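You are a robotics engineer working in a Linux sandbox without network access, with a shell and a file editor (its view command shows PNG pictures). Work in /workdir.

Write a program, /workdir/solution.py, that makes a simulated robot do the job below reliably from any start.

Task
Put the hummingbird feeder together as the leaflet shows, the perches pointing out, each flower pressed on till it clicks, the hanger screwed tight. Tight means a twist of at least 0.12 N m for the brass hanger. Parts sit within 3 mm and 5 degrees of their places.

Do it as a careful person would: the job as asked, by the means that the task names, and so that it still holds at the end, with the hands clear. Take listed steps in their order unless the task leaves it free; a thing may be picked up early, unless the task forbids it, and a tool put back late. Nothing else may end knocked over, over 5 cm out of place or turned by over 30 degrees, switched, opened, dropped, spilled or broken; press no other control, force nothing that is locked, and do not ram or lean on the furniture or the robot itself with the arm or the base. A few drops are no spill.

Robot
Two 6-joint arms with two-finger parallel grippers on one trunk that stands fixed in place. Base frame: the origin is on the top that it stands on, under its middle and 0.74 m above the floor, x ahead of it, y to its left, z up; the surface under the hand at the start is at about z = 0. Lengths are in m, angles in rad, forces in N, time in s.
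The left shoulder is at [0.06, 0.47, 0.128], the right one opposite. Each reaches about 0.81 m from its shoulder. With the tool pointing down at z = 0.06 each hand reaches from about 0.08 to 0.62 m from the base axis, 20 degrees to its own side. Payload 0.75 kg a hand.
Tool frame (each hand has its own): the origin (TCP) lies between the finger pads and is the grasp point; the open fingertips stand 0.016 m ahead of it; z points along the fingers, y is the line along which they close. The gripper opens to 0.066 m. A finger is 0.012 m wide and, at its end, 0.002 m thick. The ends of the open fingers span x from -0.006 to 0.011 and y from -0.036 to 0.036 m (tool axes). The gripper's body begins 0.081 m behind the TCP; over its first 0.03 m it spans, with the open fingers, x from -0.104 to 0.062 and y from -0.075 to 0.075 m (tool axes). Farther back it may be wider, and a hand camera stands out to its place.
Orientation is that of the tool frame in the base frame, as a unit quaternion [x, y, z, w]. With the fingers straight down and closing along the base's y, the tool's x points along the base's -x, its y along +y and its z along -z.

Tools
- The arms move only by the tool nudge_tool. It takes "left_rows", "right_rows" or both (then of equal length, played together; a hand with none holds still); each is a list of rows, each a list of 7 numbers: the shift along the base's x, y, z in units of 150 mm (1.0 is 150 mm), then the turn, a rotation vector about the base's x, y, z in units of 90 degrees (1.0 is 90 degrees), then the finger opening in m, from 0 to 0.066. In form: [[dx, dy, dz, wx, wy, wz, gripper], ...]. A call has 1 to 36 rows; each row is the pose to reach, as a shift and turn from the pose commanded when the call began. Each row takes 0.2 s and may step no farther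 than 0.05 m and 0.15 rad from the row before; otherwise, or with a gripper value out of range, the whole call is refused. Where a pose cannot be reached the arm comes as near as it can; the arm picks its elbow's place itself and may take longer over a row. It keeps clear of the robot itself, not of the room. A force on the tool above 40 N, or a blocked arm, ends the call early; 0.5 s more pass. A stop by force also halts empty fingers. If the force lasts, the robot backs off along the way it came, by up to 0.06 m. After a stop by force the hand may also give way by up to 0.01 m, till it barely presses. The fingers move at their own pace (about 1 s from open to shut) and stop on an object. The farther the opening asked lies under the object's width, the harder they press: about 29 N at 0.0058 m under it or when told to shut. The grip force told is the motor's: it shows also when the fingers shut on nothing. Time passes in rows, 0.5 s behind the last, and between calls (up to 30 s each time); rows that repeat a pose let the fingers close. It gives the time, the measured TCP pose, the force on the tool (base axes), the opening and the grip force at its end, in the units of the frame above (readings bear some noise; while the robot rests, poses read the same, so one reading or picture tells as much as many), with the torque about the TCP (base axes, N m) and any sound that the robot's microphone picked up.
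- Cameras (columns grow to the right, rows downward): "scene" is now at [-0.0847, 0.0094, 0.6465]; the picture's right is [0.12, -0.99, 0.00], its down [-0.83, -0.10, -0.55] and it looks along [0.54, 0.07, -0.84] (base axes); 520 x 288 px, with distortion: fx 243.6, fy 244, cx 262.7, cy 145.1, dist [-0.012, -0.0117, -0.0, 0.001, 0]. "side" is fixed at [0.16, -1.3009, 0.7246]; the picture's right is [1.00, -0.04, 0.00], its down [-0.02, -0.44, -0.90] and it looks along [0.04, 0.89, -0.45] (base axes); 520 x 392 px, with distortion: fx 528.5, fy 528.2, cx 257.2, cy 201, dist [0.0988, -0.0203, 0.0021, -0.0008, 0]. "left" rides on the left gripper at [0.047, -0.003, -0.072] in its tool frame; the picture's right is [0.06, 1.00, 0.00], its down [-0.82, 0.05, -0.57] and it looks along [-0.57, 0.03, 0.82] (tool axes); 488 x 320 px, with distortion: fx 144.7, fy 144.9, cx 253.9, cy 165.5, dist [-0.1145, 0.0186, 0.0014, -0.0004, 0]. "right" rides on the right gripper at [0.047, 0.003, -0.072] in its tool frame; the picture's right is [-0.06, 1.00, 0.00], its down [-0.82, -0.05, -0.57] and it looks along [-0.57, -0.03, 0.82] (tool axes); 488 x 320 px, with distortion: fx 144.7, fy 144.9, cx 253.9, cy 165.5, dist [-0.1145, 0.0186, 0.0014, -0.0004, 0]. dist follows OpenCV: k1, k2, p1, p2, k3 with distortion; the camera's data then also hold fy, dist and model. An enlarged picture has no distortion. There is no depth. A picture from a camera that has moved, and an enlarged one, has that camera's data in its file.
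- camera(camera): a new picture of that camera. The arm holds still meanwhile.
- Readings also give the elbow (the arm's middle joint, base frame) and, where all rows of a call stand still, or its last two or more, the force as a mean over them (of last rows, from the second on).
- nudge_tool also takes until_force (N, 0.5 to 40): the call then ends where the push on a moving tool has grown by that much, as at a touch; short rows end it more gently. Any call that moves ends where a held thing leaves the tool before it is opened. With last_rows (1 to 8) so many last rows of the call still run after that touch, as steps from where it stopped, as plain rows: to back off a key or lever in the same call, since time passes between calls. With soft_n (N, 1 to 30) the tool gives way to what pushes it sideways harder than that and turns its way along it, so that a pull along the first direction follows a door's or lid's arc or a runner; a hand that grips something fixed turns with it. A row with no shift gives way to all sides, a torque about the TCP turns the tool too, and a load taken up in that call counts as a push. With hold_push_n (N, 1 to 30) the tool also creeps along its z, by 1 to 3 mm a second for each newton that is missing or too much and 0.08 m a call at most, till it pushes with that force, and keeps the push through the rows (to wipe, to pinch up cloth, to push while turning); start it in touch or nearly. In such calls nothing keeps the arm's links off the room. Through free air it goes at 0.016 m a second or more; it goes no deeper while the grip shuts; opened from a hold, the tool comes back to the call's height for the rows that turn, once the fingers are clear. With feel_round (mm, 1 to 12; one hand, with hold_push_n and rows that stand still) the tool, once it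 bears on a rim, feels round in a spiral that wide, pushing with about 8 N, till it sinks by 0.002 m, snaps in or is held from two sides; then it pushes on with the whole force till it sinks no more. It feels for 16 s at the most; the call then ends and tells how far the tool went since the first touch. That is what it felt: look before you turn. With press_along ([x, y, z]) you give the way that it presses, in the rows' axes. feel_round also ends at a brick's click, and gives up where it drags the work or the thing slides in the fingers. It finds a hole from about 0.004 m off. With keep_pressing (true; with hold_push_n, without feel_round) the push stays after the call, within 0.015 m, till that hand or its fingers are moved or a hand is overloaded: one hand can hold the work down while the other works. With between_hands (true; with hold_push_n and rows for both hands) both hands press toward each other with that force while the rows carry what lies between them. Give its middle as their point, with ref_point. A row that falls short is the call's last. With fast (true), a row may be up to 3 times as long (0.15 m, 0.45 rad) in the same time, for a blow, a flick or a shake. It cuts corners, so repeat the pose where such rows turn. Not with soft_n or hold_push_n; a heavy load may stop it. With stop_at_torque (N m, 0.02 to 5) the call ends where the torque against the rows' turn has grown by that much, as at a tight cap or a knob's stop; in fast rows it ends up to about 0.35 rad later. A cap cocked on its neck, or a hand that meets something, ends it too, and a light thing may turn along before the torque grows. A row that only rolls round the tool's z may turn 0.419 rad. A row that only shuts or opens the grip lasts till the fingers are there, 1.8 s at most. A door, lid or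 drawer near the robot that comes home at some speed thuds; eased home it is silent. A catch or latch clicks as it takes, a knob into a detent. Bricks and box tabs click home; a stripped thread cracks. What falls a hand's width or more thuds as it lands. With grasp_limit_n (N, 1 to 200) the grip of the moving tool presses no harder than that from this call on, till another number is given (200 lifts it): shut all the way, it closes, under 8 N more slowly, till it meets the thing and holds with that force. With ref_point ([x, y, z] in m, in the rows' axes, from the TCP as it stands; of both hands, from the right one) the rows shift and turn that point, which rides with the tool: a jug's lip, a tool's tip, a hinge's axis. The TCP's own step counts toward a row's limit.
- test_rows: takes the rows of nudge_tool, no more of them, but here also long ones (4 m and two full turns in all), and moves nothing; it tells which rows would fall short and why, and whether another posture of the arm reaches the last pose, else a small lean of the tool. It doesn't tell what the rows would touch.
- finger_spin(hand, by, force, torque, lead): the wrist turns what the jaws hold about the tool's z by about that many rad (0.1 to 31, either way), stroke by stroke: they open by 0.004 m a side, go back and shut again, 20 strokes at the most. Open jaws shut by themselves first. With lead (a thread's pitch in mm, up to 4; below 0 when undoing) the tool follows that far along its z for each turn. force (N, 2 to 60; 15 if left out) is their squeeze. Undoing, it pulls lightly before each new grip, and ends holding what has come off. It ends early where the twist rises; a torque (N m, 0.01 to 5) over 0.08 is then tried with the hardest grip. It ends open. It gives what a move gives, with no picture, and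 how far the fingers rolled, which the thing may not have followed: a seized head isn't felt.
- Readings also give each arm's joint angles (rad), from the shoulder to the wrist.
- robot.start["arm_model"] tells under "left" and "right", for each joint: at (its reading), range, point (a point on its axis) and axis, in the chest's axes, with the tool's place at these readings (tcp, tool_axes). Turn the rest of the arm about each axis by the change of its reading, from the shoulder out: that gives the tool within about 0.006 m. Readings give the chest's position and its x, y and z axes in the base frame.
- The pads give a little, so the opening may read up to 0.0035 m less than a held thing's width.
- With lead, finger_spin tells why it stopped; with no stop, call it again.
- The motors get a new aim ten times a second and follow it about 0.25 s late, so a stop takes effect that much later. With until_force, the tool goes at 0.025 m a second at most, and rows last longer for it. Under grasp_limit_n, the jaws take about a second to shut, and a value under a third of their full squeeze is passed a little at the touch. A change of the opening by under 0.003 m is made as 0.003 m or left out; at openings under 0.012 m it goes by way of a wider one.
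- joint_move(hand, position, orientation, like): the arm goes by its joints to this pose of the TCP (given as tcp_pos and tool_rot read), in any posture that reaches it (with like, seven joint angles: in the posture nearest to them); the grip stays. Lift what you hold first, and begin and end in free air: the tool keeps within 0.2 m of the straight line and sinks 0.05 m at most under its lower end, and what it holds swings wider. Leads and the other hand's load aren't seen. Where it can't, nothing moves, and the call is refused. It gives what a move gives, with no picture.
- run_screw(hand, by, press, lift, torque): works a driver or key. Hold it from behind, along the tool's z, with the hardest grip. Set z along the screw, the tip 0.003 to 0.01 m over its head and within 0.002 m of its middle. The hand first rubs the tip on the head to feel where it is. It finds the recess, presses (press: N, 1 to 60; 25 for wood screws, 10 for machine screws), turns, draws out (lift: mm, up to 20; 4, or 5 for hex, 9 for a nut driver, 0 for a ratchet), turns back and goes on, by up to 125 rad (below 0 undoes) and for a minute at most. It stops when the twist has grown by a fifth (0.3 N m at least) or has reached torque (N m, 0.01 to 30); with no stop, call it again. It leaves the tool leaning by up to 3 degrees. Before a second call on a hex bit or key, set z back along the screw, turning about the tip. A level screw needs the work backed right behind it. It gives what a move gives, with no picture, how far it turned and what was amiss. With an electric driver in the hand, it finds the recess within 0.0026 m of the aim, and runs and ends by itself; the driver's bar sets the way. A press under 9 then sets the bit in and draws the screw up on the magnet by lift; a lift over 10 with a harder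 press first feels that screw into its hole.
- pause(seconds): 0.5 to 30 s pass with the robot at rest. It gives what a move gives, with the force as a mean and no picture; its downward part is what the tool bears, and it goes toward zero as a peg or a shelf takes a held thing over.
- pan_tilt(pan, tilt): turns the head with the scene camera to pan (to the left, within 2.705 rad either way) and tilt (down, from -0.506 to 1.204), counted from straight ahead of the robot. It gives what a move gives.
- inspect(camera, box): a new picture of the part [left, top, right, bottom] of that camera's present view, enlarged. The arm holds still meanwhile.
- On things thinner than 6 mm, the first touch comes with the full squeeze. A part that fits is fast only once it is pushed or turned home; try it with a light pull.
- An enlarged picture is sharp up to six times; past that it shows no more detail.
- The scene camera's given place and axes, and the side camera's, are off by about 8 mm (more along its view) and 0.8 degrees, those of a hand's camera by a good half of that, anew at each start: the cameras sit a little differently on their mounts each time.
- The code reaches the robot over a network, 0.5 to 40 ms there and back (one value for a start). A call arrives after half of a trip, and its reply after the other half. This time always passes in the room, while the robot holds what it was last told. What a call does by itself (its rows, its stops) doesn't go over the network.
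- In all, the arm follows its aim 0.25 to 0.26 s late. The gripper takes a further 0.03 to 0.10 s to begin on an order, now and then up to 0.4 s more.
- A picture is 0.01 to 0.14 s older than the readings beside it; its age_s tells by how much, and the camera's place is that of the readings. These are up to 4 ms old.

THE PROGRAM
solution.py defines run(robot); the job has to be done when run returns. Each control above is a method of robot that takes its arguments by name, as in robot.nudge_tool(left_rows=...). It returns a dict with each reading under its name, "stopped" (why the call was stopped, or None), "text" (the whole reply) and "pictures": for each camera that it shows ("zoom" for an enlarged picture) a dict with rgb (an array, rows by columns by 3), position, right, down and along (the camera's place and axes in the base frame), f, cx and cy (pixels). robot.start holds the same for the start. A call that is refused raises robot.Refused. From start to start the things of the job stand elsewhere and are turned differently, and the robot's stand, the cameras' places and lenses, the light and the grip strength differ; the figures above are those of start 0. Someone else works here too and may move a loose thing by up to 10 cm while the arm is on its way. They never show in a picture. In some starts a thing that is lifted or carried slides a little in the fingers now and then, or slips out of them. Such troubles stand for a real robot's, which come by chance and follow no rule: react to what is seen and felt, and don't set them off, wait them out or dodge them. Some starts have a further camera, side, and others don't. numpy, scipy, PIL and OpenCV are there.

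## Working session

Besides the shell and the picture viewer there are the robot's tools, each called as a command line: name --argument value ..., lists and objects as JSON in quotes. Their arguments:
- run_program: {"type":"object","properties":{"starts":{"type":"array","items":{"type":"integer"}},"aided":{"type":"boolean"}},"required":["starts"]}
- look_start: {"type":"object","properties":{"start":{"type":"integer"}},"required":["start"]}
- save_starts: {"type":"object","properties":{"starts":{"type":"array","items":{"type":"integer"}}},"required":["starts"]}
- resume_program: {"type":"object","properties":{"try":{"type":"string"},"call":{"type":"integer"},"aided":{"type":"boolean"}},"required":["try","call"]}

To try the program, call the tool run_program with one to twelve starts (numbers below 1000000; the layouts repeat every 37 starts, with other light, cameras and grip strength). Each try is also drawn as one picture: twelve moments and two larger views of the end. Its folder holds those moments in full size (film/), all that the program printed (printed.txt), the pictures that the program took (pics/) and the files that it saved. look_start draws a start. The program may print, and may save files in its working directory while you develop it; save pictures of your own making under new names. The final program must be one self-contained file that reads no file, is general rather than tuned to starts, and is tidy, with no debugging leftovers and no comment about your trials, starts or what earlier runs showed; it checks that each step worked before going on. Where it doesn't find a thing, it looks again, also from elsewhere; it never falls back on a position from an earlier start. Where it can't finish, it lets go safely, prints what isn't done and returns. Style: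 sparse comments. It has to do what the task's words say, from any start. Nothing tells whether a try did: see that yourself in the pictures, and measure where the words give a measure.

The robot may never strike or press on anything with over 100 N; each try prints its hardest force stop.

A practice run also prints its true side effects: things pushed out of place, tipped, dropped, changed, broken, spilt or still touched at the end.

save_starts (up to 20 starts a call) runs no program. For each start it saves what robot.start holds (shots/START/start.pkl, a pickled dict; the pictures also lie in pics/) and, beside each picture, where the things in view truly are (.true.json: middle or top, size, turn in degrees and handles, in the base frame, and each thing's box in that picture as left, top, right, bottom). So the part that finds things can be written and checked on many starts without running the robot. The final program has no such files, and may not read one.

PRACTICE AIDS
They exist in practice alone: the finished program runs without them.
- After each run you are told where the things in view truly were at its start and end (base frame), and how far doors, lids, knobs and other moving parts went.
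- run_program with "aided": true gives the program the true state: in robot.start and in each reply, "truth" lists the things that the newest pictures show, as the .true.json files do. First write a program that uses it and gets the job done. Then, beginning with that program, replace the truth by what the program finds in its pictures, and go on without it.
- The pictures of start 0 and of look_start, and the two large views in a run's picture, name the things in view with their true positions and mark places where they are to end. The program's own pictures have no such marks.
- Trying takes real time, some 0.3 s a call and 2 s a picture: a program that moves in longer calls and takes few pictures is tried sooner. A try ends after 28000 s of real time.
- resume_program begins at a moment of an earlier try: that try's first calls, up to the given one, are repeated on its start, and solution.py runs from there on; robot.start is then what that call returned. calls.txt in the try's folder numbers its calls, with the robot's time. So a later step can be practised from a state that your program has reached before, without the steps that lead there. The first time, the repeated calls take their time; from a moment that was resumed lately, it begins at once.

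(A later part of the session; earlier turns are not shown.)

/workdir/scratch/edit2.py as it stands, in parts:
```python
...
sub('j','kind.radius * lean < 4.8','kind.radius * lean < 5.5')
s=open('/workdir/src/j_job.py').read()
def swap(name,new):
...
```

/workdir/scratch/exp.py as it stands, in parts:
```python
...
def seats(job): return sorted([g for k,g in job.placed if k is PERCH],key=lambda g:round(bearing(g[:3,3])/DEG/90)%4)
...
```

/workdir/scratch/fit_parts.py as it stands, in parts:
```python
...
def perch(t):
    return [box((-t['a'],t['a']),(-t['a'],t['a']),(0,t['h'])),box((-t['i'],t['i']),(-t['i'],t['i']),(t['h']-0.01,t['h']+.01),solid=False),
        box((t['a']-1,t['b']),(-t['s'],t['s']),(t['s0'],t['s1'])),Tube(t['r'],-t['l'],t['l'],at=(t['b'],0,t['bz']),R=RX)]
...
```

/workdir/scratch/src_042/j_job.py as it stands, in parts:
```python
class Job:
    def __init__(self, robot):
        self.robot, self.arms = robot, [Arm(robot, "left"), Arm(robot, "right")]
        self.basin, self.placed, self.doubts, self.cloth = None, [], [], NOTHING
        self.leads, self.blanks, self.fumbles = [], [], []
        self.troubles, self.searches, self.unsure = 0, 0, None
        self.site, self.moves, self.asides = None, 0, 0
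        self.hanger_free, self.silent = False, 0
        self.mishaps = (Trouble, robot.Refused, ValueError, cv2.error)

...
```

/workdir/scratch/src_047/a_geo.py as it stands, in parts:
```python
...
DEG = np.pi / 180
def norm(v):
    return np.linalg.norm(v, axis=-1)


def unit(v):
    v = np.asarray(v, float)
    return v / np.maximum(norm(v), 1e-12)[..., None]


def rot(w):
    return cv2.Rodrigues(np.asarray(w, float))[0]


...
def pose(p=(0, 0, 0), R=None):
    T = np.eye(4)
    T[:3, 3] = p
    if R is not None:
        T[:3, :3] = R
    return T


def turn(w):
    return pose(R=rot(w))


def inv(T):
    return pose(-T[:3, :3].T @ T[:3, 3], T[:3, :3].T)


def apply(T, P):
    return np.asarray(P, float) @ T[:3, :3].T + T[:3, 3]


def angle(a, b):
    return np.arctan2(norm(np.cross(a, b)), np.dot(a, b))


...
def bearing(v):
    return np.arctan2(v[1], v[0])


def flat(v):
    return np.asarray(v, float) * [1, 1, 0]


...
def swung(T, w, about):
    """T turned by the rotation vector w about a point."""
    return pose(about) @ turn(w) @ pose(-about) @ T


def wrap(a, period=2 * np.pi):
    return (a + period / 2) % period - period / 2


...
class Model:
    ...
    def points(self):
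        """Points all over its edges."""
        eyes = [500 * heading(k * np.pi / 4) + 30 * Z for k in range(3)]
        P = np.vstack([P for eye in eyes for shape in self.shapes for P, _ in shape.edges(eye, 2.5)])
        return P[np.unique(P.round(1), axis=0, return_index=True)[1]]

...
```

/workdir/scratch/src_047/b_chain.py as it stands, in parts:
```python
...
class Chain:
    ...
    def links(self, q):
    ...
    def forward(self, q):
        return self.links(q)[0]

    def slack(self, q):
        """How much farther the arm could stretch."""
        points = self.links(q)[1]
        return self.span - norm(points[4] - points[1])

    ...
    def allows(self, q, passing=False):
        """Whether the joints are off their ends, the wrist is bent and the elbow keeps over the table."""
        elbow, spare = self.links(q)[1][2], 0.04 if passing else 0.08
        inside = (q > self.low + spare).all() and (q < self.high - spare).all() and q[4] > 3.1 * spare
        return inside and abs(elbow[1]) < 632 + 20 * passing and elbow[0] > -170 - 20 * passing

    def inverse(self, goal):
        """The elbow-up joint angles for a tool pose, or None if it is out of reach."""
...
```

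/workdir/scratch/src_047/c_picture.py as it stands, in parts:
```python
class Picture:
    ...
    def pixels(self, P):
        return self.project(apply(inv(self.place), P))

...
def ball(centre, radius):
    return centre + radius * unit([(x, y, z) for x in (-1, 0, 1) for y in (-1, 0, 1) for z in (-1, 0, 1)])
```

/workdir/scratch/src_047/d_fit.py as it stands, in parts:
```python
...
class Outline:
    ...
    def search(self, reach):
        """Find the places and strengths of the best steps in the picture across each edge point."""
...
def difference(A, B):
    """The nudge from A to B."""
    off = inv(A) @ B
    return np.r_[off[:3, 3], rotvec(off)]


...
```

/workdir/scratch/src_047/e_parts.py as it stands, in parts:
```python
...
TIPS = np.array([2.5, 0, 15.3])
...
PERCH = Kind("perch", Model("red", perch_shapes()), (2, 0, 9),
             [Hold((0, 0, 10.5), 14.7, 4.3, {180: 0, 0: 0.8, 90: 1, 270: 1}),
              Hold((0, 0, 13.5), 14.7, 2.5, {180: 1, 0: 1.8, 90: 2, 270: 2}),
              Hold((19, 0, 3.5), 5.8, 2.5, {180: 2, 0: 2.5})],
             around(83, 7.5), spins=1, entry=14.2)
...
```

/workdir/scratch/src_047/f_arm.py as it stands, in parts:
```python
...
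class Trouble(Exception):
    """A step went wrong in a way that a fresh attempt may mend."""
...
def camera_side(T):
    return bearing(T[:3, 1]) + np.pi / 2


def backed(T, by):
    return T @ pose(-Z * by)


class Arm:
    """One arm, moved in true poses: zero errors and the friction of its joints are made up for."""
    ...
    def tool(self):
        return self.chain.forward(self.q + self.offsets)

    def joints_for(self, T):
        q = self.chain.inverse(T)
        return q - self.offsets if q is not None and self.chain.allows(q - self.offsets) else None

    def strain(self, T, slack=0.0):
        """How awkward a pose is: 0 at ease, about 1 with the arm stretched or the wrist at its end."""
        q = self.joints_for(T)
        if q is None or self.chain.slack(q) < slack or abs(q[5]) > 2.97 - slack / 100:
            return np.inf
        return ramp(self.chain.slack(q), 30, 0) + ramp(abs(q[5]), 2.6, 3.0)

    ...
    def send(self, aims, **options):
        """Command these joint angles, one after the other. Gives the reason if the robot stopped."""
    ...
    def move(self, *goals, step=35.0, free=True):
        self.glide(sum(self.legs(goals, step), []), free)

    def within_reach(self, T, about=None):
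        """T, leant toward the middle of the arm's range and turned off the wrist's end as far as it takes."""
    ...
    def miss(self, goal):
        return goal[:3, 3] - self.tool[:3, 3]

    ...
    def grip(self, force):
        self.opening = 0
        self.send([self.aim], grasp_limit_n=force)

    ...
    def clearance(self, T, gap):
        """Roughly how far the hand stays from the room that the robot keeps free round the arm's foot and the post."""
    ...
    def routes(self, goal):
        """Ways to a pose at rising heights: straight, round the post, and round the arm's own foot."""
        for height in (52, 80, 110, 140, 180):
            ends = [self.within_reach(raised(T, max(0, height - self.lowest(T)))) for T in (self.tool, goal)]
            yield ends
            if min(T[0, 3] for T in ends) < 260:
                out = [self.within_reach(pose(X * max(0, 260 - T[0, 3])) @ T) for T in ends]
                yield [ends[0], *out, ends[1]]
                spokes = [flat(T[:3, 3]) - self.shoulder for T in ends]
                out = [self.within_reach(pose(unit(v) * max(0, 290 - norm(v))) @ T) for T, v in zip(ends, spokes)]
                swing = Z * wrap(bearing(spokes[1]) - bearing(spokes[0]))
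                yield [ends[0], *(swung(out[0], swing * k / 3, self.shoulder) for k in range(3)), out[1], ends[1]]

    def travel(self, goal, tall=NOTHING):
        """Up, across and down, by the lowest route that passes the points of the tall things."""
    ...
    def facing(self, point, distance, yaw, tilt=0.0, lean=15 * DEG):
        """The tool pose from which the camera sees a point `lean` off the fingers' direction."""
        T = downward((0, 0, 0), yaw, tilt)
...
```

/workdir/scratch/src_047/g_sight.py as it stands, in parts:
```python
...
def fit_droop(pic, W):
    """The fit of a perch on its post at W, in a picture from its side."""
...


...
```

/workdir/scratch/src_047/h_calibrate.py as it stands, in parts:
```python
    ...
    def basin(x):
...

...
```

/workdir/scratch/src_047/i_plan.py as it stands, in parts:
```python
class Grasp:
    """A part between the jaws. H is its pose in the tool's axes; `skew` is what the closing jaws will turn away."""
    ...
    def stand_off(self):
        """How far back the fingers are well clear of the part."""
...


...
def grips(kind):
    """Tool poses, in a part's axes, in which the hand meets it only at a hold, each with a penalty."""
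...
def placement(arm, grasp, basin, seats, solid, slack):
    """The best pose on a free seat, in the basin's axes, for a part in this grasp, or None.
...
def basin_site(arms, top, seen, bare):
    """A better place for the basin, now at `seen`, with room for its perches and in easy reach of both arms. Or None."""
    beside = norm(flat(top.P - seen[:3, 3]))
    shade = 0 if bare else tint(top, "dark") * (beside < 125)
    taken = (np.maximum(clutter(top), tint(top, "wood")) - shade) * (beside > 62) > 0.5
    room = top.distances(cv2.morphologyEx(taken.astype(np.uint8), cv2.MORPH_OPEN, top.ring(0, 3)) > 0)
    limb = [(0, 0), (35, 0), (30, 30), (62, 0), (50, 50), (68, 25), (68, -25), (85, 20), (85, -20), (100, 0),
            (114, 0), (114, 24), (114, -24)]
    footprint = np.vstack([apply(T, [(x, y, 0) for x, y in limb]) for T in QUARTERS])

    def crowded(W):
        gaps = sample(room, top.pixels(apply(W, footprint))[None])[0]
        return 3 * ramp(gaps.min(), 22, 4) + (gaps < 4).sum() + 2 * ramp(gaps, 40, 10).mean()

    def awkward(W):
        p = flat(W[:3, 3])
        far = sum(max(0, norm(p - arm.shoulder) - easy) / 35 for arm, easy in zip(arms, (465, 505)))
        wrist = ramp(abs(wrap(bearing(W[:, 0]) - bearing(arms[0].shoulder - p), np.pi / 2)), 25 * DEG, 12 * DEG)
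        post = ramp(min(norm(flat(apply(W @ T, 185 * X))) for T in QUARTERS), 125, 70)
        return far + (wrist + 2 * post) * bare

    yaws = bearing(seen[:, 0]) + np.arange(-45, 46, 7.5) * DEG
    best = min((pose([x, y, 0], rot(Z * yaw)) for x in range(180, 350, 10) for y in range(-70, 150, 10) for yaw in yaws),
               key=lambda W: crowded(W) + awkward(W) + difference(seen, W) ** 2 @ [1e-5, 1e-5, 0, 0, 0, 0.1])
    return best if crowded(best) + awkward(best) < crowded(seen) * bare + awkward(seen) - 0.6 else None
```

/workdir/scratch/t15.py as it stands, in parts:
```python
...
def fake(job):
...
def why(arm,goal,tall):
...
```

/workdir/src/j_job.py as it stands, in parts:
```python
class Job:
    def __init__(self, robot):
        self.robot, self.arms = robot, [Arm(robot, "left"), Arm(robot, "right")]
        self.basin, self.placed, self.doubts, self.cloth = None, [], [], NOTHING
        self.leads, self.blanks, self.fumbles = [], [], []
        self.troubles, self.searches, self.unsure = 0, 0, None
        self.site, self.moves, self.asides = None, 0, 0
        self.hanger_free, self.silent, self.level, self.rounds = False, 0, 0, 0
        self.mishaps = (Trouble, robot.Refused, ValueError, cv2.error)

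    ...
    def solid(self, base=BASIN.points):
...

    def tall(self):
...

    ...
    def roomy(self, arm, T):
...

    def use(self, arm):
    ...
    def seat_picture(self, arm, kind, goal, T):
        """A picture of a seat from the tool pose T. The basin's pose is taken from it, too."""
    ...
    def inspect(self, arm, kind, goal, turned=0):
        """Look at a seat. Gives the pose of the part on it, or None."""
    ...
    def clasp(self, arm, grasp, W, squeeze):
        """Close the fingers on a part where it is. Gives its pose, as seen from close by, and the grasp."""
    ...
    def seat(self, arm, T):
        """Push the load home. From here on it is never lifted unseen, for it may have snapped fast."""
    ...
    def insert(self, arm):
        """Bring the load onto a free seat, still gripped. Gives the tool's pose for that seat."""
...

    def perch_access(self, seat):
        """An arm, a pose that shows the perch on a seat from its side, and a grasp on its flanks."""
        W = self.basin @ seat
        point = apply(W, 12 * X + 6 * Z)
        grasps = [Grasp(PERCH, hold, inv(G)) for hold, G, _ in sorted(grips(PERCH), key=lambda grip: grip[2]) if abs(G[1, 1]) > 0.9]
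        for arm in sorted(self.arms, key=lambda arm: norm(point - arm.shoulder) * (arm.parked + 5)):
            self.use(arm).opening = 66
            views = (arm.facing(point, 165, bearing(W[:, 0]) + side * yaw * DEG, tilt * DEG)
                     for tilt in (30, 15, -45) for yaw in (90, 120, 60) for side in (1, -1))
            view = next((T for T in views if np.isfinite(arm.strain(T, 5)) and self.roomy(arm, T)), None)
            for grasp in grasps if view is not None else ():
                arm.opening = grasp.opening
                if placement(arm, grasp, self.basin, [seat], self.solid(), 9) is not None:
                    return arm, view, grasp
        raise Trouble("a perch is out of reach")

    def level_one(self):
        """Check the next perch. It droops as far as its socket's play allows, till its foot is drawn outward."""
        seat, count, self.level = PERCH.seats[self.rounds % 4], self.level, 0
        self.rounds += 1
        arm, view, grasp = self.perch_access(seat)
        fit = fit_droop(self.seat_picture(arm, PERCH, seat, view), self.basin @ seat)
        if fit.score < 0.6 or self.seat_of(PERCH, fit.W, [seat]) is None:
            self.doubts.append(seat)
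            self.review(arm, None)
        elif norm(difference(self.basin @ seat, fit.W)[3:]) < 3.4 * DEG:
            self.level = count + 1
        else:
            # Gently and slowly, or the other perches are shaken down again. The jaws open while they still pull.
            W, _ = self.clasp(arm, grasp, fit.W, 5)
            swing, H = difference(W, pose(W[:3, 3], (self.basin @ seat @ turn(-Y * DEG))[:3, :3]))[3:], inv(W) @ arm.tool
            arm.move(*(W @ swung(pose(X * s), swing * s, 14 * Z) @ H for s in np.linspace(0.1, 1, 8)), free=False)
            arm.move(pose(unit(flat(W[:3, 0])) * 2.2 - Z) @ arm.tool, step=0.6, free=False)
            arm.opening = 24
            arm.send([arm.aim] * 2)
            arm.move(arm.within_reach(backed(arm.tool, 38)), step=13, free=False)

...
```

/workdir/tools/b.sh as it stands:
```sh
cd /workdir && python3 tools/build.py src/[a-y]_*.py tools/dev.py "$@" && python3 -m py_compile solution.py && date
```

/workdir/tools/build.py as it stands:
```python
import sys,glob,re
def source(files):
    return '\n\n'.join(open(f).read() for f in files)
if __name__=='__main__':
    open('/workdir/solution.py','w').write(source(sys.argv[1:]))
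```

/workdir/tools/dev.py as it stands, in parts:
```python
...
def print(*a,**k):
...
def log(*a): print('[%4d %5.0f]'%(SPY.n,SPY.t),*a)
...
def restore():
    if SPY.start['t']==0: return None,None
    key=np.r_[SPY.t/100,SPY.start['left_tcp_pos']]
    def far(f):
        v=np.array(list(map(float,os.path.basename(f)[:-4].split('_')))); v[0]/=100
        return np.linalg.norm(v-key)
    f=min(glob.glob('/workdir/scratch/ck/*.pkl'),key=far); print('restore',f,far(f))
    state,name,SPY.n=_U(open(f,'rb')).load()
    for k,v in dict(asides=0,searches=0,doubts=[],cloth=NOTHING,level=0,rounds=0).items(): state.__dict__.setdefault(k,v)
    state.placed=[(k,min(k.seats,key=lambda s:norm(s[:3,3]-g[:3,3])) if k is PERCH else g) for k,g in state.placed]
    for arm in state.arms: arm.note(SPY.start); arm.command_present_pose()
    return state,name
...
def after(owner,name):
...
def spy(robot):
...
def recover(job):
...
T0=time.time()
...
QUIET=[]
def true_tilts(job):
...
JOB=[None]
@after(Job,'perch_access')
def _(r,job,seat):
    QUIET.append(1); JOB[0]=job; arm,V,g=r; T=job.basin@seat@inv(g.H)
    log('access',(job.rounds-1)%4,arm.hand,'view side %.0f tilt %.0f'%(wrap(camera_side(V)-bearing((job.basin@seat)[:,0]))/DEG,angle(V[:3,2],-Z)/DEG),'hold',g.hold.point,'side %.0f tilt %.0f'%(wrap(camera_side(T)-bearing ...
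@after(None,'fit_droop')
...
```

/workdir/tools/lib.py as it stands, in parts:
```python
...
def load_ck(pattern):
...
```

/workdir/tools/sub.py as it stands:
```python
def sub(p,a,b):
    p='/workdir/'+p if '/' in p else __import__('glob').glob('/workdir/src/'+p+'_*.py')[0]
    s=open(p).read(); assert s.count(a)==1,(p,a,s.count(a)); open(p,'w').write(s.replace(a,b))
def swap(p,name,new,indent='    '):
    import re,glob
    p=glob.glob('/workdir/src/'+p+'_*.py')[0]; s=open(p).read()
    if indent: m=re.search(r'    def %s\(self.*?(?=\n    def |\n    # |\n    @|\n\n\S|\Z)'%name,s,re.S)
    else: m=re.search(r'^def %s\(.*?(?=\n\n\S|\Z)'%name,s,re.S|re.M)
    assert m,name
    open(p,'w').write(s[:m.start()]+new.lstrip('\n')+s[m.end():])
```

```bash
cd /workdir && cat > scratch/t16.py <<'EOF'
exec(open('scratch/t15.py').read().split("if __name__")[0])
rng=np.random.default_rng(0)
for t,n,hand,p in (('1249.5',2,0,[160,59,72]),('1218.9',2,0,[93,-59,72]),('1096.0',1,0,[124,71,73])):
    job=load_ck(t); fake(job); arm=job.arms[hand]; seat=PERCH.seats[n]
    g=[Grasp(PERCH,h,inv(G)) for h,G,_ in grips(PERCH) if h is PERCH.holds[0] and abs(G[1,1])>0.9 and abs(angle(G[:3,2],-Z)/DEG-12)<1 and np.cos(camera_side(G))<0 and G[0,2]<0][0]
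    for droop in (0,5):
        W=job.basin@seat@turn(Y*droop*DEG); goal=backed(g.tool(W),g.stand_off()); 
        if droop: goal=pose(p-goal[:3,3])@goal
        q=arm.chain.inverse(goal)
        print(t,droop,goal[:3,3],q,None if q is None else (arm.chain.slack(q),arm.chain.links(q)[1][2],arm.chain.allows(q-arm.offsets)))
    arm.opening=66
    for side in (1,-1):
      try:
        V=arm.facing(apply(job.basin@seat,12*X+6*Z),165,bearing((job.basin@seat)[:,0])+side*90*DEG,30*DEG); arm.opening=66
        arm.travel(V,job.tall()); arm.opening=g.opening; why(arm,goal,job.tall())
      except Trouble as e: print(e)
print(arm.chain.low,arm.chain.high)
EOF
python3 scratch/t16.py 2>&1 | awk 'length<200' | uniq -c | head -90
```

```text
      1 1249.5 0 [168.79  59.14  72.85] [ 1.38  0.24  1.81 -0.18  0.96 -2.23] (np.float64(172.91688741750318), array([ 84.54, 343.66, 405.46]), np.True_)
      1 1249.5 5 [160.  59.  72.] [ 1.43  0.21  1.87 -0.28  0.89 -2.11] (np.float64(186.391252531539), array([ 76.5 , 350.31, 408.99]), np.True_)
      1   goal q [ 1.45  0.22  1.86 -0.28  0.89 -2.14] from [ 1.53  0.71  1.02 -0.3   1.83  2.48] least 8 room 26.854766254466153
      1     2 True low 56 room 14 clear 3
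      1     4 True low 56 room -11 clear 17
      1     6 True low 56 room 12 clear 7
      1     2 True low 70 room 23 clear 4
      1     4 True low 70 room -9 clear 17
      1     6 True low 70 room 20 clear 8
      1     2 True low 100 room 32 clear 4
      1     4 True low 99 room -9 clear 17
      1     6 True low 100 room 23 clear 8
      1     2 True low 130 room 35 clear 3
      1     4 True low 129 room -5 clear 17
      1     6 True low 130 room 27 clear 8
      1     2 True low 169 room 44 clear 1
      1     4 True low 169 room 1 clear 23
      1     6 True low 169 room 40 clear 6
      1   goal q [ 1.45  0.22  1.86 -0.28  0.89 -2.14] from [ 0.99  0.11  1.99  0.62  0.91 -1.54] least 8 room 26.854766254466153
      1     2 True low 57 room 12 clear 60
      1     4 True low 56 room -10 clear 60
      1     6 True low 57 room 16 clear 60
      1     2 True low 74 room 12 clear 60
      1     4 True low 73 room -9 clear 60
      1     6 True low 74 room 17 clear 60
      1     2 True low 104 room 22 clear 60
      1     4 True low 103 room -9 clear 60
      1     6 True low 104 room 26 clear 60
      1     2 True low 134 room 30 clear 60
      1     4 True low 133 room -3 clear 60
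      1     6 True low 134 room 35 clear 60
      1     2 True low 173 room 40 clear 60
      1     4 True low 173 room 14 clear 60
      1     6 True low 173 room 47 clear 60
      1 1218.9 0 [102.13 -60.7   70.81] [ 1.55  0.81  0.84 -0.16  1.62 -0.88] (np.float64(18.335046841848452), array([ 65.17, 211.39, 291.28]), np.True_)
      1 1218.9 5 [ 93. -59.  72.] [ 1.59  0.87  0.75 -0.22  1.72 -0.85] (np.float64(10.01645107939828), array([ 54.92, 202.81, 276.8 ]), np.True_)
      1   goal q [ 1.58  0.86  0.75 -0.17  1.7  -0.86] from [ 1.29  0.85  0.74  0.43  1.68 -2.48] least -4.239947523299861 room 27.913141960619953
      1     2 True low 56 room -9 clear -2
      1     4 True low 57 room -9 clear -2
      1     6 True low 56 room -7 clear -2
      1     2 True low 77 room -0 clear -2
      1     4 True low 77 room -6 clear -2
      1     6 True low 77 room -3 clear -2
      1     2 True low 109 room 1 clear -3
      1     4 True low 108 room -5 clear -3
      1     6 True low 109 room 1 clear -3
      1     2 True low 138 room 12 clear -7
      1     4 True low 135 room 3 clear -7
      1     6 True low 138 room 12 clear -7
      1     2 True low 175 room 33 clear -7
      1     4 True low 174 room 19 clear -7
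      1     6 True low 175 room 36 clear -7
      1   goal q [ 1.58  0.86  0.75 -0.17  1.7  -0.86] from [ 1.67  0.33  1.7  -0.48  0.79  1.12] least -22.450041958406945 room 27.913141960619953
      1     2 True low 52 room 15 clear -39
      1     4 True low 52 room -13 clear -20
      1     6 True low 52 room 15 clear -35
      1     2 True low 69 room 28 clear -39
      1     4 True low 69 room -12 clear -20
      1     6 True low 69 room 22 clear -35
      1     2 True low 99 room 33 clear -38
      1     4 True low 99 room -8 clear -20
      1     6 True low 99 room 28 clear -34
      1     2 True low 130 room 38 clear -34
      1     4 True low 129 room 0 clear -20
      1     6 True low 130 room 34 clear -30
      1     2 True low 169 room 44 clear -36
      1     4 True low 169 room 14 clear -20
      1     6 True low 169 room 40 clear -34
      1 1096.0 0 [130.2   72.37  70.82] [ 1.45  0.17  1.92 -0.15  0.89 -2.38] (np.float64(197.9867928450941), array([ 72.55, 362.11, 413.79]), np.True_)
      1 1096.0 5 [124.  71.  73.] [ 1.5   0.14  1.97 -0.25  0.82 -2.27] (np.float64(210.10621999530355), array([ 66.83, 370.65, 417.06]), np.True_)
      1   goal q [ 1.53  0.13  1.96 -0.24  0.82 -2.25] from [ 1.65  0.57  1.28 -0.33  1.67  2.46] least -6.620580453176316 room 25.243220930180115
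      1     2 True low 56 room 12 clear -24
      1     4 True low 56 room -21 clear -5
      1     6 True low 56 room 11 clear -19
      1     2 True low 70 room 21 clear -23
      1     4 True low 70 room -21 clear -5
      1     6 True low 70 room 18 clear -19
      1     2 True low 100 room 29 clear -23
      1     4 True low 100 room -9 clear -5
      1     6 True low 100 room 20 clear -19
      1     2 True low 130 room 35 clear -24
      1     4 True low 130 room -3 clear -5
      1     6 True low 130 room 27 clear -19
      1     2 True low 170 room 42 clear -24
      1     4 True low 170 room 14 clear -5
      1     6 True low 170 room 38 clear -19
      1   goal q [ 1.53  0.13  1.96 -0.24  0.82 -2.25] from [ 1.08  0.1   2.02  0.64  0.95 -1.63] least 8 room 25.243220930180115
      1     2 True low 57 room 12 clear 32
      1     4 True low 56 room 1 clear 32
      1     6 True low 57 room 12 clear 32
```

```bash
cd /workdir && python3 - <<'EOF'
import sys; sys.path.insert(0,'tools')
from sub import *
sub('f','for height in (52, 80, 110, 140, 180):','for height in (52, 80, 110, 140, 180, 220):')
old=open('src/j_job.py').read()
a=old.index("    def perch_access"); b=old.index("        fit = fit_droop(")
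new='''    def perch_ways(self, seat):
        """Arms that get at the perch on a seat, each with a pose that shows it from its side and a grasp on its flanks."""
        W = self.basin @ seat
        point = apply(W, 12 * X + 6 * Z)
        arms = sorted(self.arms, key=lambda arm: norm(point - arm.shoulder) * (arm.parked + 5))
        flanks = [(hold, G) for hold, G, _ in sorted(grips(PERCH), key=lambda grip: grip[2]) if abs(G[1, 1]) > 0.9]
        for by_stem, arm, (hold, G) in itertools.product((False, True), arms, flanks):
            q, grasp = arm.joints_for(W @ G), Grasp(PERCH, hold, inv(G))
            if q is None or by_stem != (hold.point[0] > 0):
                continue
            self.use(arm).opening = grasp.opening
            if all(placement(arm, grasp, self.basin, [seat @ turn(Y * droop * DEG)], self.solid(), 9) is not None
                   for droop in (5, 0)):
                arm.opening, views = 66, []
                for tilt, yaw, side in itertools.product((30, 15, -45), (90, 120, 60), (1, -1)):
                    T = arm.facing(point, 165, bearing(W[:, 0]) + side * yaw * DEG, tilt * DEG)
                    if np.isfinite(arm.strain(T, 5)):
                        views.append((abs(arm.joints_for(T)[5] - q[5]) + abs(yaw - 90) / 20 + abs(tilt - 30) / 20, T))
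                view = next((T for _, T in sorted(views, key=lambda view: view[0]) if self.roomy(arm, T)), None)
                if view is not None:
                    yield arm, view, grasp

    def level_one(self):
        """Check the next perch. It droops as far as its socket's play allows, till its foot is drawn outward."""
        number, count, self.level = self.rounds % 4, self.level, 0
        seat, self.rounds = PERCH.seats[number], self.rounds + 1
        ways = list(itertools.islice(self.perch_ways(seat), 1 + self.tugs[number] // 2 % 3))
        if not ways:
            raise Trouble("a perch is out of reach")
        arm, view, grasp = ways[-1]
        self.tugs[number] += 1
'''
open('src/j_job.py','w').write(old[:a]+new+old[b:])
sub('j','fit = fit_droop(self.seat_picture(arm, PERCH, seat, view)','fit = fit_droop(self.seat_picture(self.use(arm), PERCH, seat, view)')
sub('j','            self.level = count + 1\n','            self.level, self.tugs[number] = count + 1, 0\n')
sub('j','self.hanger_free, self.silent, self.level, self.rounds = False, 0, 0, 0','self.hanger_free, self.silent = False, 0\n        self.level, self.rounds, self.tugs = 0, 0, [0] * 4')
EOF
cat > scratch/t17.py <<'EOF'
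exec(open('scratch/t15.py').read().split("if __name__")[0])
import time
rng=np.random.default_rng(int(sys.argv[1]))
for k in range(int(sys.argv[2])):
    job=load_ck(rng.choice(['1249.5','1218.9','1096.0'])); fake(job)
    Arm.hindered=lambda arm,path:[k for k,q in enumerate(path) if arm.clearance(arm.chain.forward(q+arm.offsets),arm.opening)<6]
    x,y,yaw=rng.uniform(165,float(sys.argv[3])),rng.uniform(-40,80),rng.uniform(25,65)
    job.basin=pose([x,y,0],rot(Z*yaw*DEG)); out=[]; t=time.time()
    for n in range(4):
        seat=PERCH.seats[n]; W=job.basin@seat
        try:
            way=next(job.perch_ways(seat),None)
            if way is None: out.append('NONE(%.0f)'%norm(flat(W[:3,3]))); continue
            arm,view,grasp=way
            arm.opening=66; arm.travel(view,job.tall())
            W=W@turn(Y*5*DEG); arm.opening=grasp.opening
            goal=backed(grasp.tool(W),grasp.stand_off()); tall=np.vstack([job.tall(),apply(W,PERCH.points[::4])])
            q=arm.q; arm.travel(goal,tall); T=job.basin@seat@inv(grasp.H)
            out.append('%s h%.0f s%.0f t%.0f w%.1f (%.0f)'%(arm.hand[0],grasp.hold.point[2],abs(wrap(camera_side(T)-bearing(W[:,0])))/DEG,angle(T[:3,2],-Z)/DEG,abs(q[5]-arm.q[5]),norm(flat(W[:3,3]))))
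        except Trouble as e: out.append('FAIL '+str(e))
    print('%.0f %.0f %.0f'%(x,y,yaw),' | '.join(out),'%.0fs'%(time.time()-t),flush=True)
EOF
(python3 scratch/t17.py 1 18 240 > scratch/o1.txt 2>&1 &  python3 scratch/t17.py 2 18 340 > scratch/o2.txt 2>&1; wait); cat scratch/o1.txt scratch/o2.txt | sort -n
```

```text
168 23 43 l h10 s180 t0 w1.0 (242) | l h10 s180 t12 w0.5 (139) | NONE(113) | r h10 s180 t12 w0.8 (228) 3s
170 37 59 l h10 s180 t0 w0.8 (238) | l h14 s180 t0 w0.8 (127) | r h10 s180 t0 w1.0 (132) | r h10 s180 t12 w1.2 (241) 2s
180 -9 55 l h10 s180 t12 w0.7 (235) | l h14 s180 t0 w0.8 (119) | r h10 s180 t12 w0.7 (153) | r h10 s180 t12 w1.1 (255) 2s
183 -16 60 l h10 s180 t0 w0.9 (231) | l h14 s180 t0 w0.9 (114) | r h10 s180 t0 w0.9 (167) | r h10 s180 t12 w1.3 (262) 3s
185 61 45 l h10 s180 t12 w0.8 (271) | l h10 s180 t12 w0.5 (173) | l h10 s180 t12 w1.6 (126) | l h10 s180 t12 w1.6 (244) 5s
186 -39 51 l h10 s180 t0 w1.0 (239) | l h14 s180 t0 w0.9 (122) | r h10 s180 t0 w0.8 (169) | r h10 s180 t12 w1.0 (266) 3s
188 11 58 l h10 s180 t12 w0.6 (246) | l h10 s180 t12 w0.6 (130) | r h10 s180 t12 w0.8 (156) | r h10 s180 t12 w1.2 (261) 2s
191 12 52 l h10 s180 t12 w0.7 (255) | l h10 s180 t12 w0.5 (141) | r h10 s180 t12 w0.7 (150) | r h10 s180 t12 w1.0 (259) 2s
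195 -18 49 l h10 s180 t12 w0.8 (253) | l h10 s180 t12 w0.6 (137) | r h10 s180 t12 w0.6 (162) | r h10 s180 t12 w1.0 (268) 2s
199 -24 41 l h10 s180 t12 w1.0 (263) | l h10 s180 t12 w0.7 (149) | r h10 s180 t12 w0.5 (157) | r h10 s180 t12 w0.8 (268) 2s
201 78 63 l h10 s180 t12 w0.5 (283) | l h10 s180 t12 w0.4 (171) | l h10 s180 t12 w1.6 (164) | l h10 s180 t12 w1.6 (279) 2s
203 50 31 l h10 s180 t12 w1.3 (290) | l h10 s180 t12 w0.7 (201) | l h10 s180 t12 w1.8 (132) | l h14 s180 t0 w1.9 (247) 3s
205 -0 57 l h10 s180 t12 w0.7 (260) | l h10 s180 t12 w0.6 (143) | r h10 s180 t12 w0.8 (174) | r h10 s180 t12 w1.2 (278) 2s
206 -37 55 l h10 s180 t12 w0.7 (256) | l h10 s180 t12 w0.7 (139) | r h10 s180 t12 w0.7 (190) | r h10 s180 t12 w1.2 (287) 2s
212 53 50 l h10 s180 t12 w0.8 (290) | l h10 s180 t12 w0.5 (183) | l h10 s180 t12 w1.7 (158) | l h14 s180 t0 w1.5 (275) 3s
213 39 47 l h10 s180 t0 w1.0 (287) | l h10 s180 t12 w0.5 (179) | l h10 s180 t0 w1.7 (159) | l h14 s180 t0 w2.0 (275) 3s
216 54 33 l h10 s180 t12 w1.3 (303) | l h10 s180 t12 w0.7 (212) | l h10 s180 t12 w1.9 (147) | l h14 s180 t0 w1.9 (261) 2s
217 58 29 l h10 s180 t0 w1.6 (306) | l h10 s0 t24 w1.7 (220) | l h10 s180 t0 w2.0 (146) | l h14 s180 t0 w1.8 (258) 2s
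219 25 36 l h10 s180 t12 w1.2 (296) | l h10 s180 t12 w0.7 (194) | l h10 s180 t12 w1.6 (154) | r h10 s180 t12 w0.8 (272) 2s
225 -17 28 l h10 s180 t0 w1.5 (299) | l h10 s180 t12 w0.9 (194) | r h10 s180 t0 w0.8 (162) | r h10 s180 t12 w0.6 (279) 2s
230 65 44 l h10 s180 t12 w1.0 (314) | l h10 s180 t12 w0.6 (213) | l h10 s180 t12 w2.0 (170) | l h14 s180 t0 w1.6 (287) 2s
234 -18 39 l h10 s180 t12 w1.1 (300) | l h10 s180 t12 w0.8 (188) | r h10 s180 t12 w0.6 (183) | r h10 s180 t12 w0.8 (297) 2s
236 -23 63 l h10 s180 t12 w0.7 (279) | l h10 s180 t12 w0.7 (163) | r h10 s0 t24 w1.8 (221) | r h10 s180 t12 w1.5 (316) 2s
238 22 30 l h10 s180 t0 w1.6 (316) | l h10 s180 t24 w0.7 (218) | l h10 s180 t0 w1.9 (167) | r h10 s180 t12 w0.7 (283) 2s
242 67 50 l h10 s180 t12 w0.9 (323) | l h10 s180 t12 w0.5 (216) | l h10 s180 t12 w2.0 (188) | l h14 s180 t0 w1.6 (305) 2s
252 43 39 l h10 s180 t12 w1.3 (331) | l h10 s180 t12 w0.7 (228) | l h10 s180 t12 w1.9 (187) | r h10 s180 t12 w0.9 (305) 2s
255 31 59 l h10 s180 t12 w0.7 (315) | l h10 s180 t12 w0.6 (198) | r h10 s180 t24 w0.8 (217) | r h10 s180 t12 w1.4 (327) 2s
256 -14 29 l h10 s180 t0 w1.6 (330) | l h10 s180 t24 w0.8 (224) | r h10 s180 t0 w0.9 (192) | r h10 s180 t12 w0.7 (309) 2s
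270 47 33 l h10 s180 t12 w1.5 (352) | l h10 s0 t24 w1.8 (254) | l h10 s180 t12 w1.8 (200) | r h10 s180 t12 w0.9 (315) 2s
276 76 52 l h10 s180 t0 w1.1 (356) | l h10 s180 t12 w0.6 (245) | l h10 s180 t0 w2.1 (225) | l h14 s180 t0 w1.5 (342) 2s
284 62 51 l h10 s180 t12 w1.0 (359) | l h10 s180 t12 w0.6 (248) | l h10 s180 t12 w2.0 (231) | r h10 s180 t12 w1.3 (348) 3s
288 15 61 l h10 s180 t12 w0.8 (340) | l h10 s180 t12 w0.6 (222) | r h10 s0 t24 w1.9 (254) | r h10 s180 t12 w1.6 (361) 2s
299 9 33 l h10 s180 t0 w1.6 (373) | l h10 s0 t24 w1.8 (266) | l h10 s180 t0 w1.8 (232) | r h10 s180 t12 w0.9 (349) 2s
311 6 64 l h10 s180 t12 w0.8 (357) | l h10 s180 t12 w0.7 (240) | r h10 s0 t24 w1.9 (283) | r h10 s180 t12 w1.7 (387) 2s
321 53 38 l h10 s180 t12 w1.5 (400) | l h10 s0 t24 w1.8 (295) | l h10 s180 t12 w1.8 (255) | r h10 s180 t12 w1.1 (372) 2s
327 17 53 l h10 s180 t12 w1.1 (386) | l h10 s180 t12 w0.8 (269) | r h10 s180 t24 w0.8 (281) | r h10 s180 t12 w1.5 (394) 2s
```

```bash
cd /workdir && cat > scratch/t18.py <<'EOF'
import glob,re,sys
rows=[]
for f in sorted(glob.glob('runs/%s*/log.txt'%sys.argv[1])):
    L=open(f).read().split('\n'); cur=None; pend=None
    for l in L:
        m=re.search(r'access (\d) (\w+) .*hold \[\s*(\S+)\s+\S+\s+(\S+)\] side (\S+) tilt (\d+)',l)
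        if m: cur=m.groups(); follows=0; continue
        m=re.search(r'DROOP (\d).*TRUE (.*)',l)
        if m:
            t=dict(re.findall(r'(\d):(\d+)/',m[2]))
            if pend and pend[0] in t: rows.append((pend[2][0]+pend[3],abs(int(pend[4])),int(pend[5]),pend[1][0],f[9:16],pend[0],pend[6],t[pend[0]]))
            pend=None; last=t; follows=1; continue
        m=re.search(r'follow perch.*share \S+ (.*)',l)
        if m and cur and follows: pend=cur+(m[1],)
        if 'Trying' in l: pend=None
for r in sorted(rows): print(*r)
EOF
python3 scratch/t18.py 050
```

```text
010.5 0 23 l start3/ 1 [-0.8 -0.8  0.3 -1.  -0.4 -0.1] 3
010.5 0 24 l start14 2 [-1.3 -1.  -0.2 -0.2 -0.3 -0.4] 2
010.5 0 24 r start14 3 [-1.4 -0.6  0.2 -0.1 -0.2 -0.1] 1
010.5 0 24 r start22 3 [ 1.4  0.7 -0.2  1.1 -0.8  0.1] 2
010.5 180 0 r start21 2 [-1.6  1.3  0.5  0.3  1.1 -0.1] 0
010.5 180 1 l start21 0 [1.2 1.4 0.  0.1 0.8 0. ] 1
010.5 180 11 l start11 1 [-0.8 -0.2  0.7 -0.7 -0.9  0.2] 2
010.5 180 11 r start3/ 3 [ 0.7  1.5  0.1  1.4  1.2 -0.7] 0
010.5 180 12 l start11 0 [ 0.4  0.5  1.2  0.5 -0.  -0.1] 1
010.5 180 12 l start14 1 [ 0.9  1.1  0.4  1.3  0.3 -0.4] 5
010.5 180 12 l start14 1 [0.8 0.9 0.4 0.7 0.  0.1] 3
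010.5 180 12 l start19 1 [ 1.  -0.1  0.5  1.7 -0.4 -0.2] 1
010.5 180 12 l start19 2 [ 1.1 -0.2 -0.2 -0.3 -0.7  0.2] 1
010.5 180 12 l start19 2 [0.8 0.2 1.1 0.4 0.1 0.3] 5
010.5 180 12 l start19 3 [ 0.1 -1.4  0.2  0.   1.1  0.7] 0
010.5 180 12 l start19 3 [ 0.5 -1.   0.2 -0.   1.   0.8] 4
010.5 180 12 l start21 1 [ 0.9  1.1 -0.  -1.2  0.4 -0.6] 5
010.5 180 12 l start21 1 [ 1.   1.2 -0.7 -0.4 -0.6 -0. ] 1
010.5 180 12 l start21 1 [ 1.1  1.3  0.3 -0.3  0.5 -0.8] 4
010.5 180 12 l start22 1 [ 0.1  2.1  0.5  1.6  0.2 -0.5] 1
010.5 180 12 l start22 2 [-0.1  0.7 -0.6  0.5 -0.  -0.2] 5
010.5 180 12 l start22 2 [-0.2  0.8 -0.4 -0.   0.3 -0.3] 2
010.5 180 12 l start27 0 [ 0.4  2.1  0.5  0.5  0.5 -0.8] 0
010.5 180 12 l start27 1 [ 0.7  2.1  0.9  0.7 -0.3 -0.6] 1
010.5 180 12 l start28 1 [-1.   2.6  1.6  1.   1.6 -1.3] 0
010.5 180 12 l start28 2 [ 0.6  0.9 -0.2 -0.4 -0.2 -0. ] 0
010.5 180 12 l start3/ 0 [-0.1  0.9  0.9  1.3  0.3 -0.1] 0
010.5 180 12 l start3/ 1 [ 0.  -0.6  0.3 -1.1 -0.4  0.3] 3
010.5 180 12 l start5/ 1 [-0.7  1.5  0.9  0.5  0.4 -0.7] 0
010.5 180 12 l start8/ 1 [ 0.9  1.2  0.7  1.2 -0.2  0.1] 1
010.5 180 12 l start8/ 2 [ 0.8  0.1  0.3 -0.7 -0.3  0.2] 4
010.5 180 12 l start8/ 2 [ 0.8  0.4  0.1 -0.5 -0.4  0.4] 1
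010.5 180 12 l start8/ 3 [ 0.9  0.7 -0.1  0.9 -0.1  0.2] 1
010.5 180 12 r start11 3 [ 3.  -0.2 -0.   1.2  0.5 -0.4] 0
010.5 180 12 r start14 0 [ 0.4  2.2  0.4  0.8  1.5 -0.7] 0
010.5 180 12 r start19 0 [ 0.8  1.8 -0.1  0.6 -0.9  0.2] 1
010.5 180 12 r start21 3 [-1.3  1.8  0.7  1.   0.9 -1. ] 0
010.5 180 12 r start22 0 [-1.  -0.8  1.  -1.1  0.4 -0. ] 0
010.5 180 12 r start28 0 [-0.1 -0.7  0.9 -0.5 -0.8 -0.2] 0
010.5 180 12 r start28 3 [-1.1  0.1  0.1  0.2  0.9  0. ] 0
010.5 180 12 r start5/ 0 [-0.4 -1.4  0.3  0.2 -0.2 -0.3] 1
010.5 180 12 r start5/ 3 [ 1.  -0.8  0.7  0.6  0.3  0.1] 5
010.5 180 12 r start5/ 3 [ 1.2 -0.5  0.9  0.5  0.5  0. ] 2
010.5 180 12 r start8/ 0 [-1.6  1.2  1.   0.9 -0.  -0. ] 3
013.5 180 0 r start11 2 [ 2.2 -0.5 -0.2 -0.6 -0.2  0.5] 0
013.5 180 1 l start21 1 [ 0.4 -0.6 -0.1 -1.1 -0.7 -0.5] 4
13.5 0 36 r start3/ 2 [-0.3  1.2 -0.1 -0.  -0.6  0. ] 5
```

```bash
cd /workdir && python3 - <<'EOF'
import sys; sys.path.insert(0,'tools')
from sub import *
sub('i','for x in range(180, 350, 10)','for x in range(200, 350, 10)')
sub('tools/dev.py',"""@after(Job,'perch_access')
def _(r,job,seat):
    QUIET.append(1); JOB[0]=job; arm,V,g=r; T=job.basin@seat@inv(g.H)
    log(""","""_ways=Job.perch_ways
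def perch_ways(job,seat):
    for r in _ways(job,seat): way_log(r,job,seat); yield r
Job.perch_ways=perch_ways
def way_log(r,job,seat):
    QUIET.append(1); JOB[0]=job; arm,V,g=r; T=job.basin@seat@inv(g.H)
    log(""")
sub('tools/dev.py',"level=0,rounds=0)","level=0,rounds=0,tugs=[0]*4)")
EOF
cat > scratch/lev3.py <<'EOF'
def tilts(job,tag):
    uv=job.eye.pixels(ball(job.basin[:3,3],130))
    SPY.inspect(camera='scene',box=[int(v) for v in np.r_[uv.min(0),uv.max(0)].clip(0,[520,288,520,288])])
    b=[t for t in SPY.truth if 'nectar' in t['name']]
    log('   TILTS',tag,true_tilts(job),b and (b[0]['centre'][:2],b[0]['yaw']))
def track(arm,L,T0,tag): log('   ',tag,apply(inv(L),apply(arm.tool,TIPS)),difference(T0,arm.tool)[3:]/DEG,'F',L[:3,:3].T@arm.force,'gap %.1f'%arm.gap)
def manoeuvre(job,n,mode):
    seat=PERCH.seats[n]; job.rounds=n+1
    arm,view,grasp=next(job.perch_ways(seat))
    fit=fit_droop(job.seat_picture(arm,PERCH,seat,view),job.basin@seat)
    W,_=job.clasp(arm,grasp,fit.W,5); T0=arm.tool; out=unit(flat(W[:3,0]))
    log('    wanted tips',apply(inv(W),apply(grasp.tool(W),TIPS))); track(arm,W,T0,'gripped')
    swing,H=difference(W,pose(W[:3,3],(job.basin@seat@turn(Y*(5 if mode=='droop' else -1)*DEG))[:3,:3]))[3:],inv(W)@arm.tool
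    arm.move(*(W@swung(pose(X*s*(-1 if mode=='droop' else 1)),swing*s,14*Z)@H for s in np.linspace(0.1,1,8)),free=False)
    track(arm,W,T0,'swung')
    if mode!='droop': tilts(job,'swung')
    V=arm.tool
    if mode=='droop': arm.move(pose(-out*2.2-Z)@V,step=0.6,free=False)
    elif mode=='now': arm.move(pose(out*2.2-Z)@V,step=0.6,free=False)
    else:
        for by in (2,3,4,5):
            arm.move(pose(out*by-Z)@arm.tool,step=0.7,free=False); track(arm,W,T0,'pull')
            if -arm.miss(V)@out>0.5: break
    track(arm,W,T0,'after')
    if mode!='droop': tilts(job,'after')
    arm.opening=24; arm.send([arm.aim]*2); track(arm,W,T0,'open'); tilts(job,'open '+mode)
    arm.move(arm.within_reach(backed(arm.tool,38)),step=13,free=False)
def run(robot):
    robot=spy(robot); job,name=restore(); QUIET.append(1)
    for n,mode in VARIANTS:
        try: manoeuvre(job,n,mode)
        except Trouble as e: print('RESULT',e); job.recover()
    job.use(None); tilts(job,'end')
EOF
cat > scratch/v.py <<'EOF'
VARIANTS=[(0,'loop'),(1,'now'),(1,'droop'),(1,'loop'),(1,'droop'),(1,'loop'),(1,'droop'),(1,'now'),(2,'loop'),(3,'loop')]
EOF
sh tools/b.sh scratch/lev3.py scratch/v.py; sed -n 868,873p runs/050_start21/calls.txt | cut -c1-100
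```

```text
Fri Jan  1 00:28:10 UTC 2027
868 1091.2 s nudge_tool
869 1095.0 s nudge_tool
870 1096.0 s pause
871 1099.6 s nudge_tool
872 1099.6 s inspect
873 1104.8 s nudge_tool
```

resume_program --try "050_start21" --call 870 --aided true

```text
start 21: the program ran to its end; ended at 1376 s after 218 calls; force stops 0; side effects: none; picture: runs/051_start21/film.png
truly, at the start (base frame, m): nectar basin middle [0.344, -0.003, 0.047], turned 179.0 degrees; feeder perch middle [0.19, 0.193, 0.018], turned 90.0 degrees; feeder perch middle [0.224, 0.348, 0.018], turned -58.0 degrees; feeder perch middle [0.221, 0.126, 0.012], turned -13.0 degrees; feeder perch middle [0.245, 0.273, 0.018], turned -105.0 degrees; basin gasket middle [0.388, 0.215, 0.015], turned -90.0 degrees; feeder cover middle [0.352, -0.341, 0.027], turned 170.0 degrees; bee guard middle [0.336, -0.202, 0.023], turned 65.0 degrees; bee guard middle [0.447, -0.17, 0.023], turned -175.0 degrees; bee guard middle [0.409, -0.141, 0.023], turned -49.0 degrees; bee guard middle [0.332, -0.126, 0.013], turned -111.0 degrees; ant moat middle [0.436, 0.335, 0.023], turned 109.0 degrees; feeder flower middle [0.172, -0.098, 0.011], turned -83.0 degrees; feeder flower middle [0.118, -0.224, 0.011], turned 2.0 degrees; feeder flower middle [0.197, -0.246, 0.021], turned 163.0 degrees; feeder flower middle [0.229, -0.359, 0.021], turned -75.0 degrees
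truly, at the end (base frame, m): nectar basin middle [0.188, 0.0, 0.047], turned 179.0 degrees; feeder perch middle [0.119, -0.067, 0.016], turned -136.0 degrees; feeder perch middle [0.122, 0.07, 0.016], turned 134.0 degrees; feeder perch middle [0.258, 0.067, 0.016], turned 44.0 degrees; feeder perch middle [0.255, -0.07, 0.016], turned -46.0 degrees; basin gasket middle [0.188, 0.0, 0.027], turned -91.0 degrees; feeder cover middle [0.189, 0.0, 0.043], turned 178.0 degrees; bee guard middle [0.156, -0.032, 0.042], turned -134.0 degrees; bee guard middle [0.22, -0.034, 0.042], turned 100.0 degrees; bee guard middle [0.221, 0.031, 0.042], turned -45.0 degrees; bee guard middle [0.157, 0.032, 0.042], turned -72.0 degrees; ant moat middle [0.188, 0.0, 0.073], turned 110.0 degrees; feeder flower middle [0.157, 0.033, 0.048], turned -23.0 degrees; feeder flower middle [0.155, -0.032, 0.048], turned 137.0 degrees; feeder flower middle [0.22, -0.034, 0.048], turned 86.0 degrees; feeder flower middle [0.222, 0.031, 0.048], turned -67.0 degrees
```

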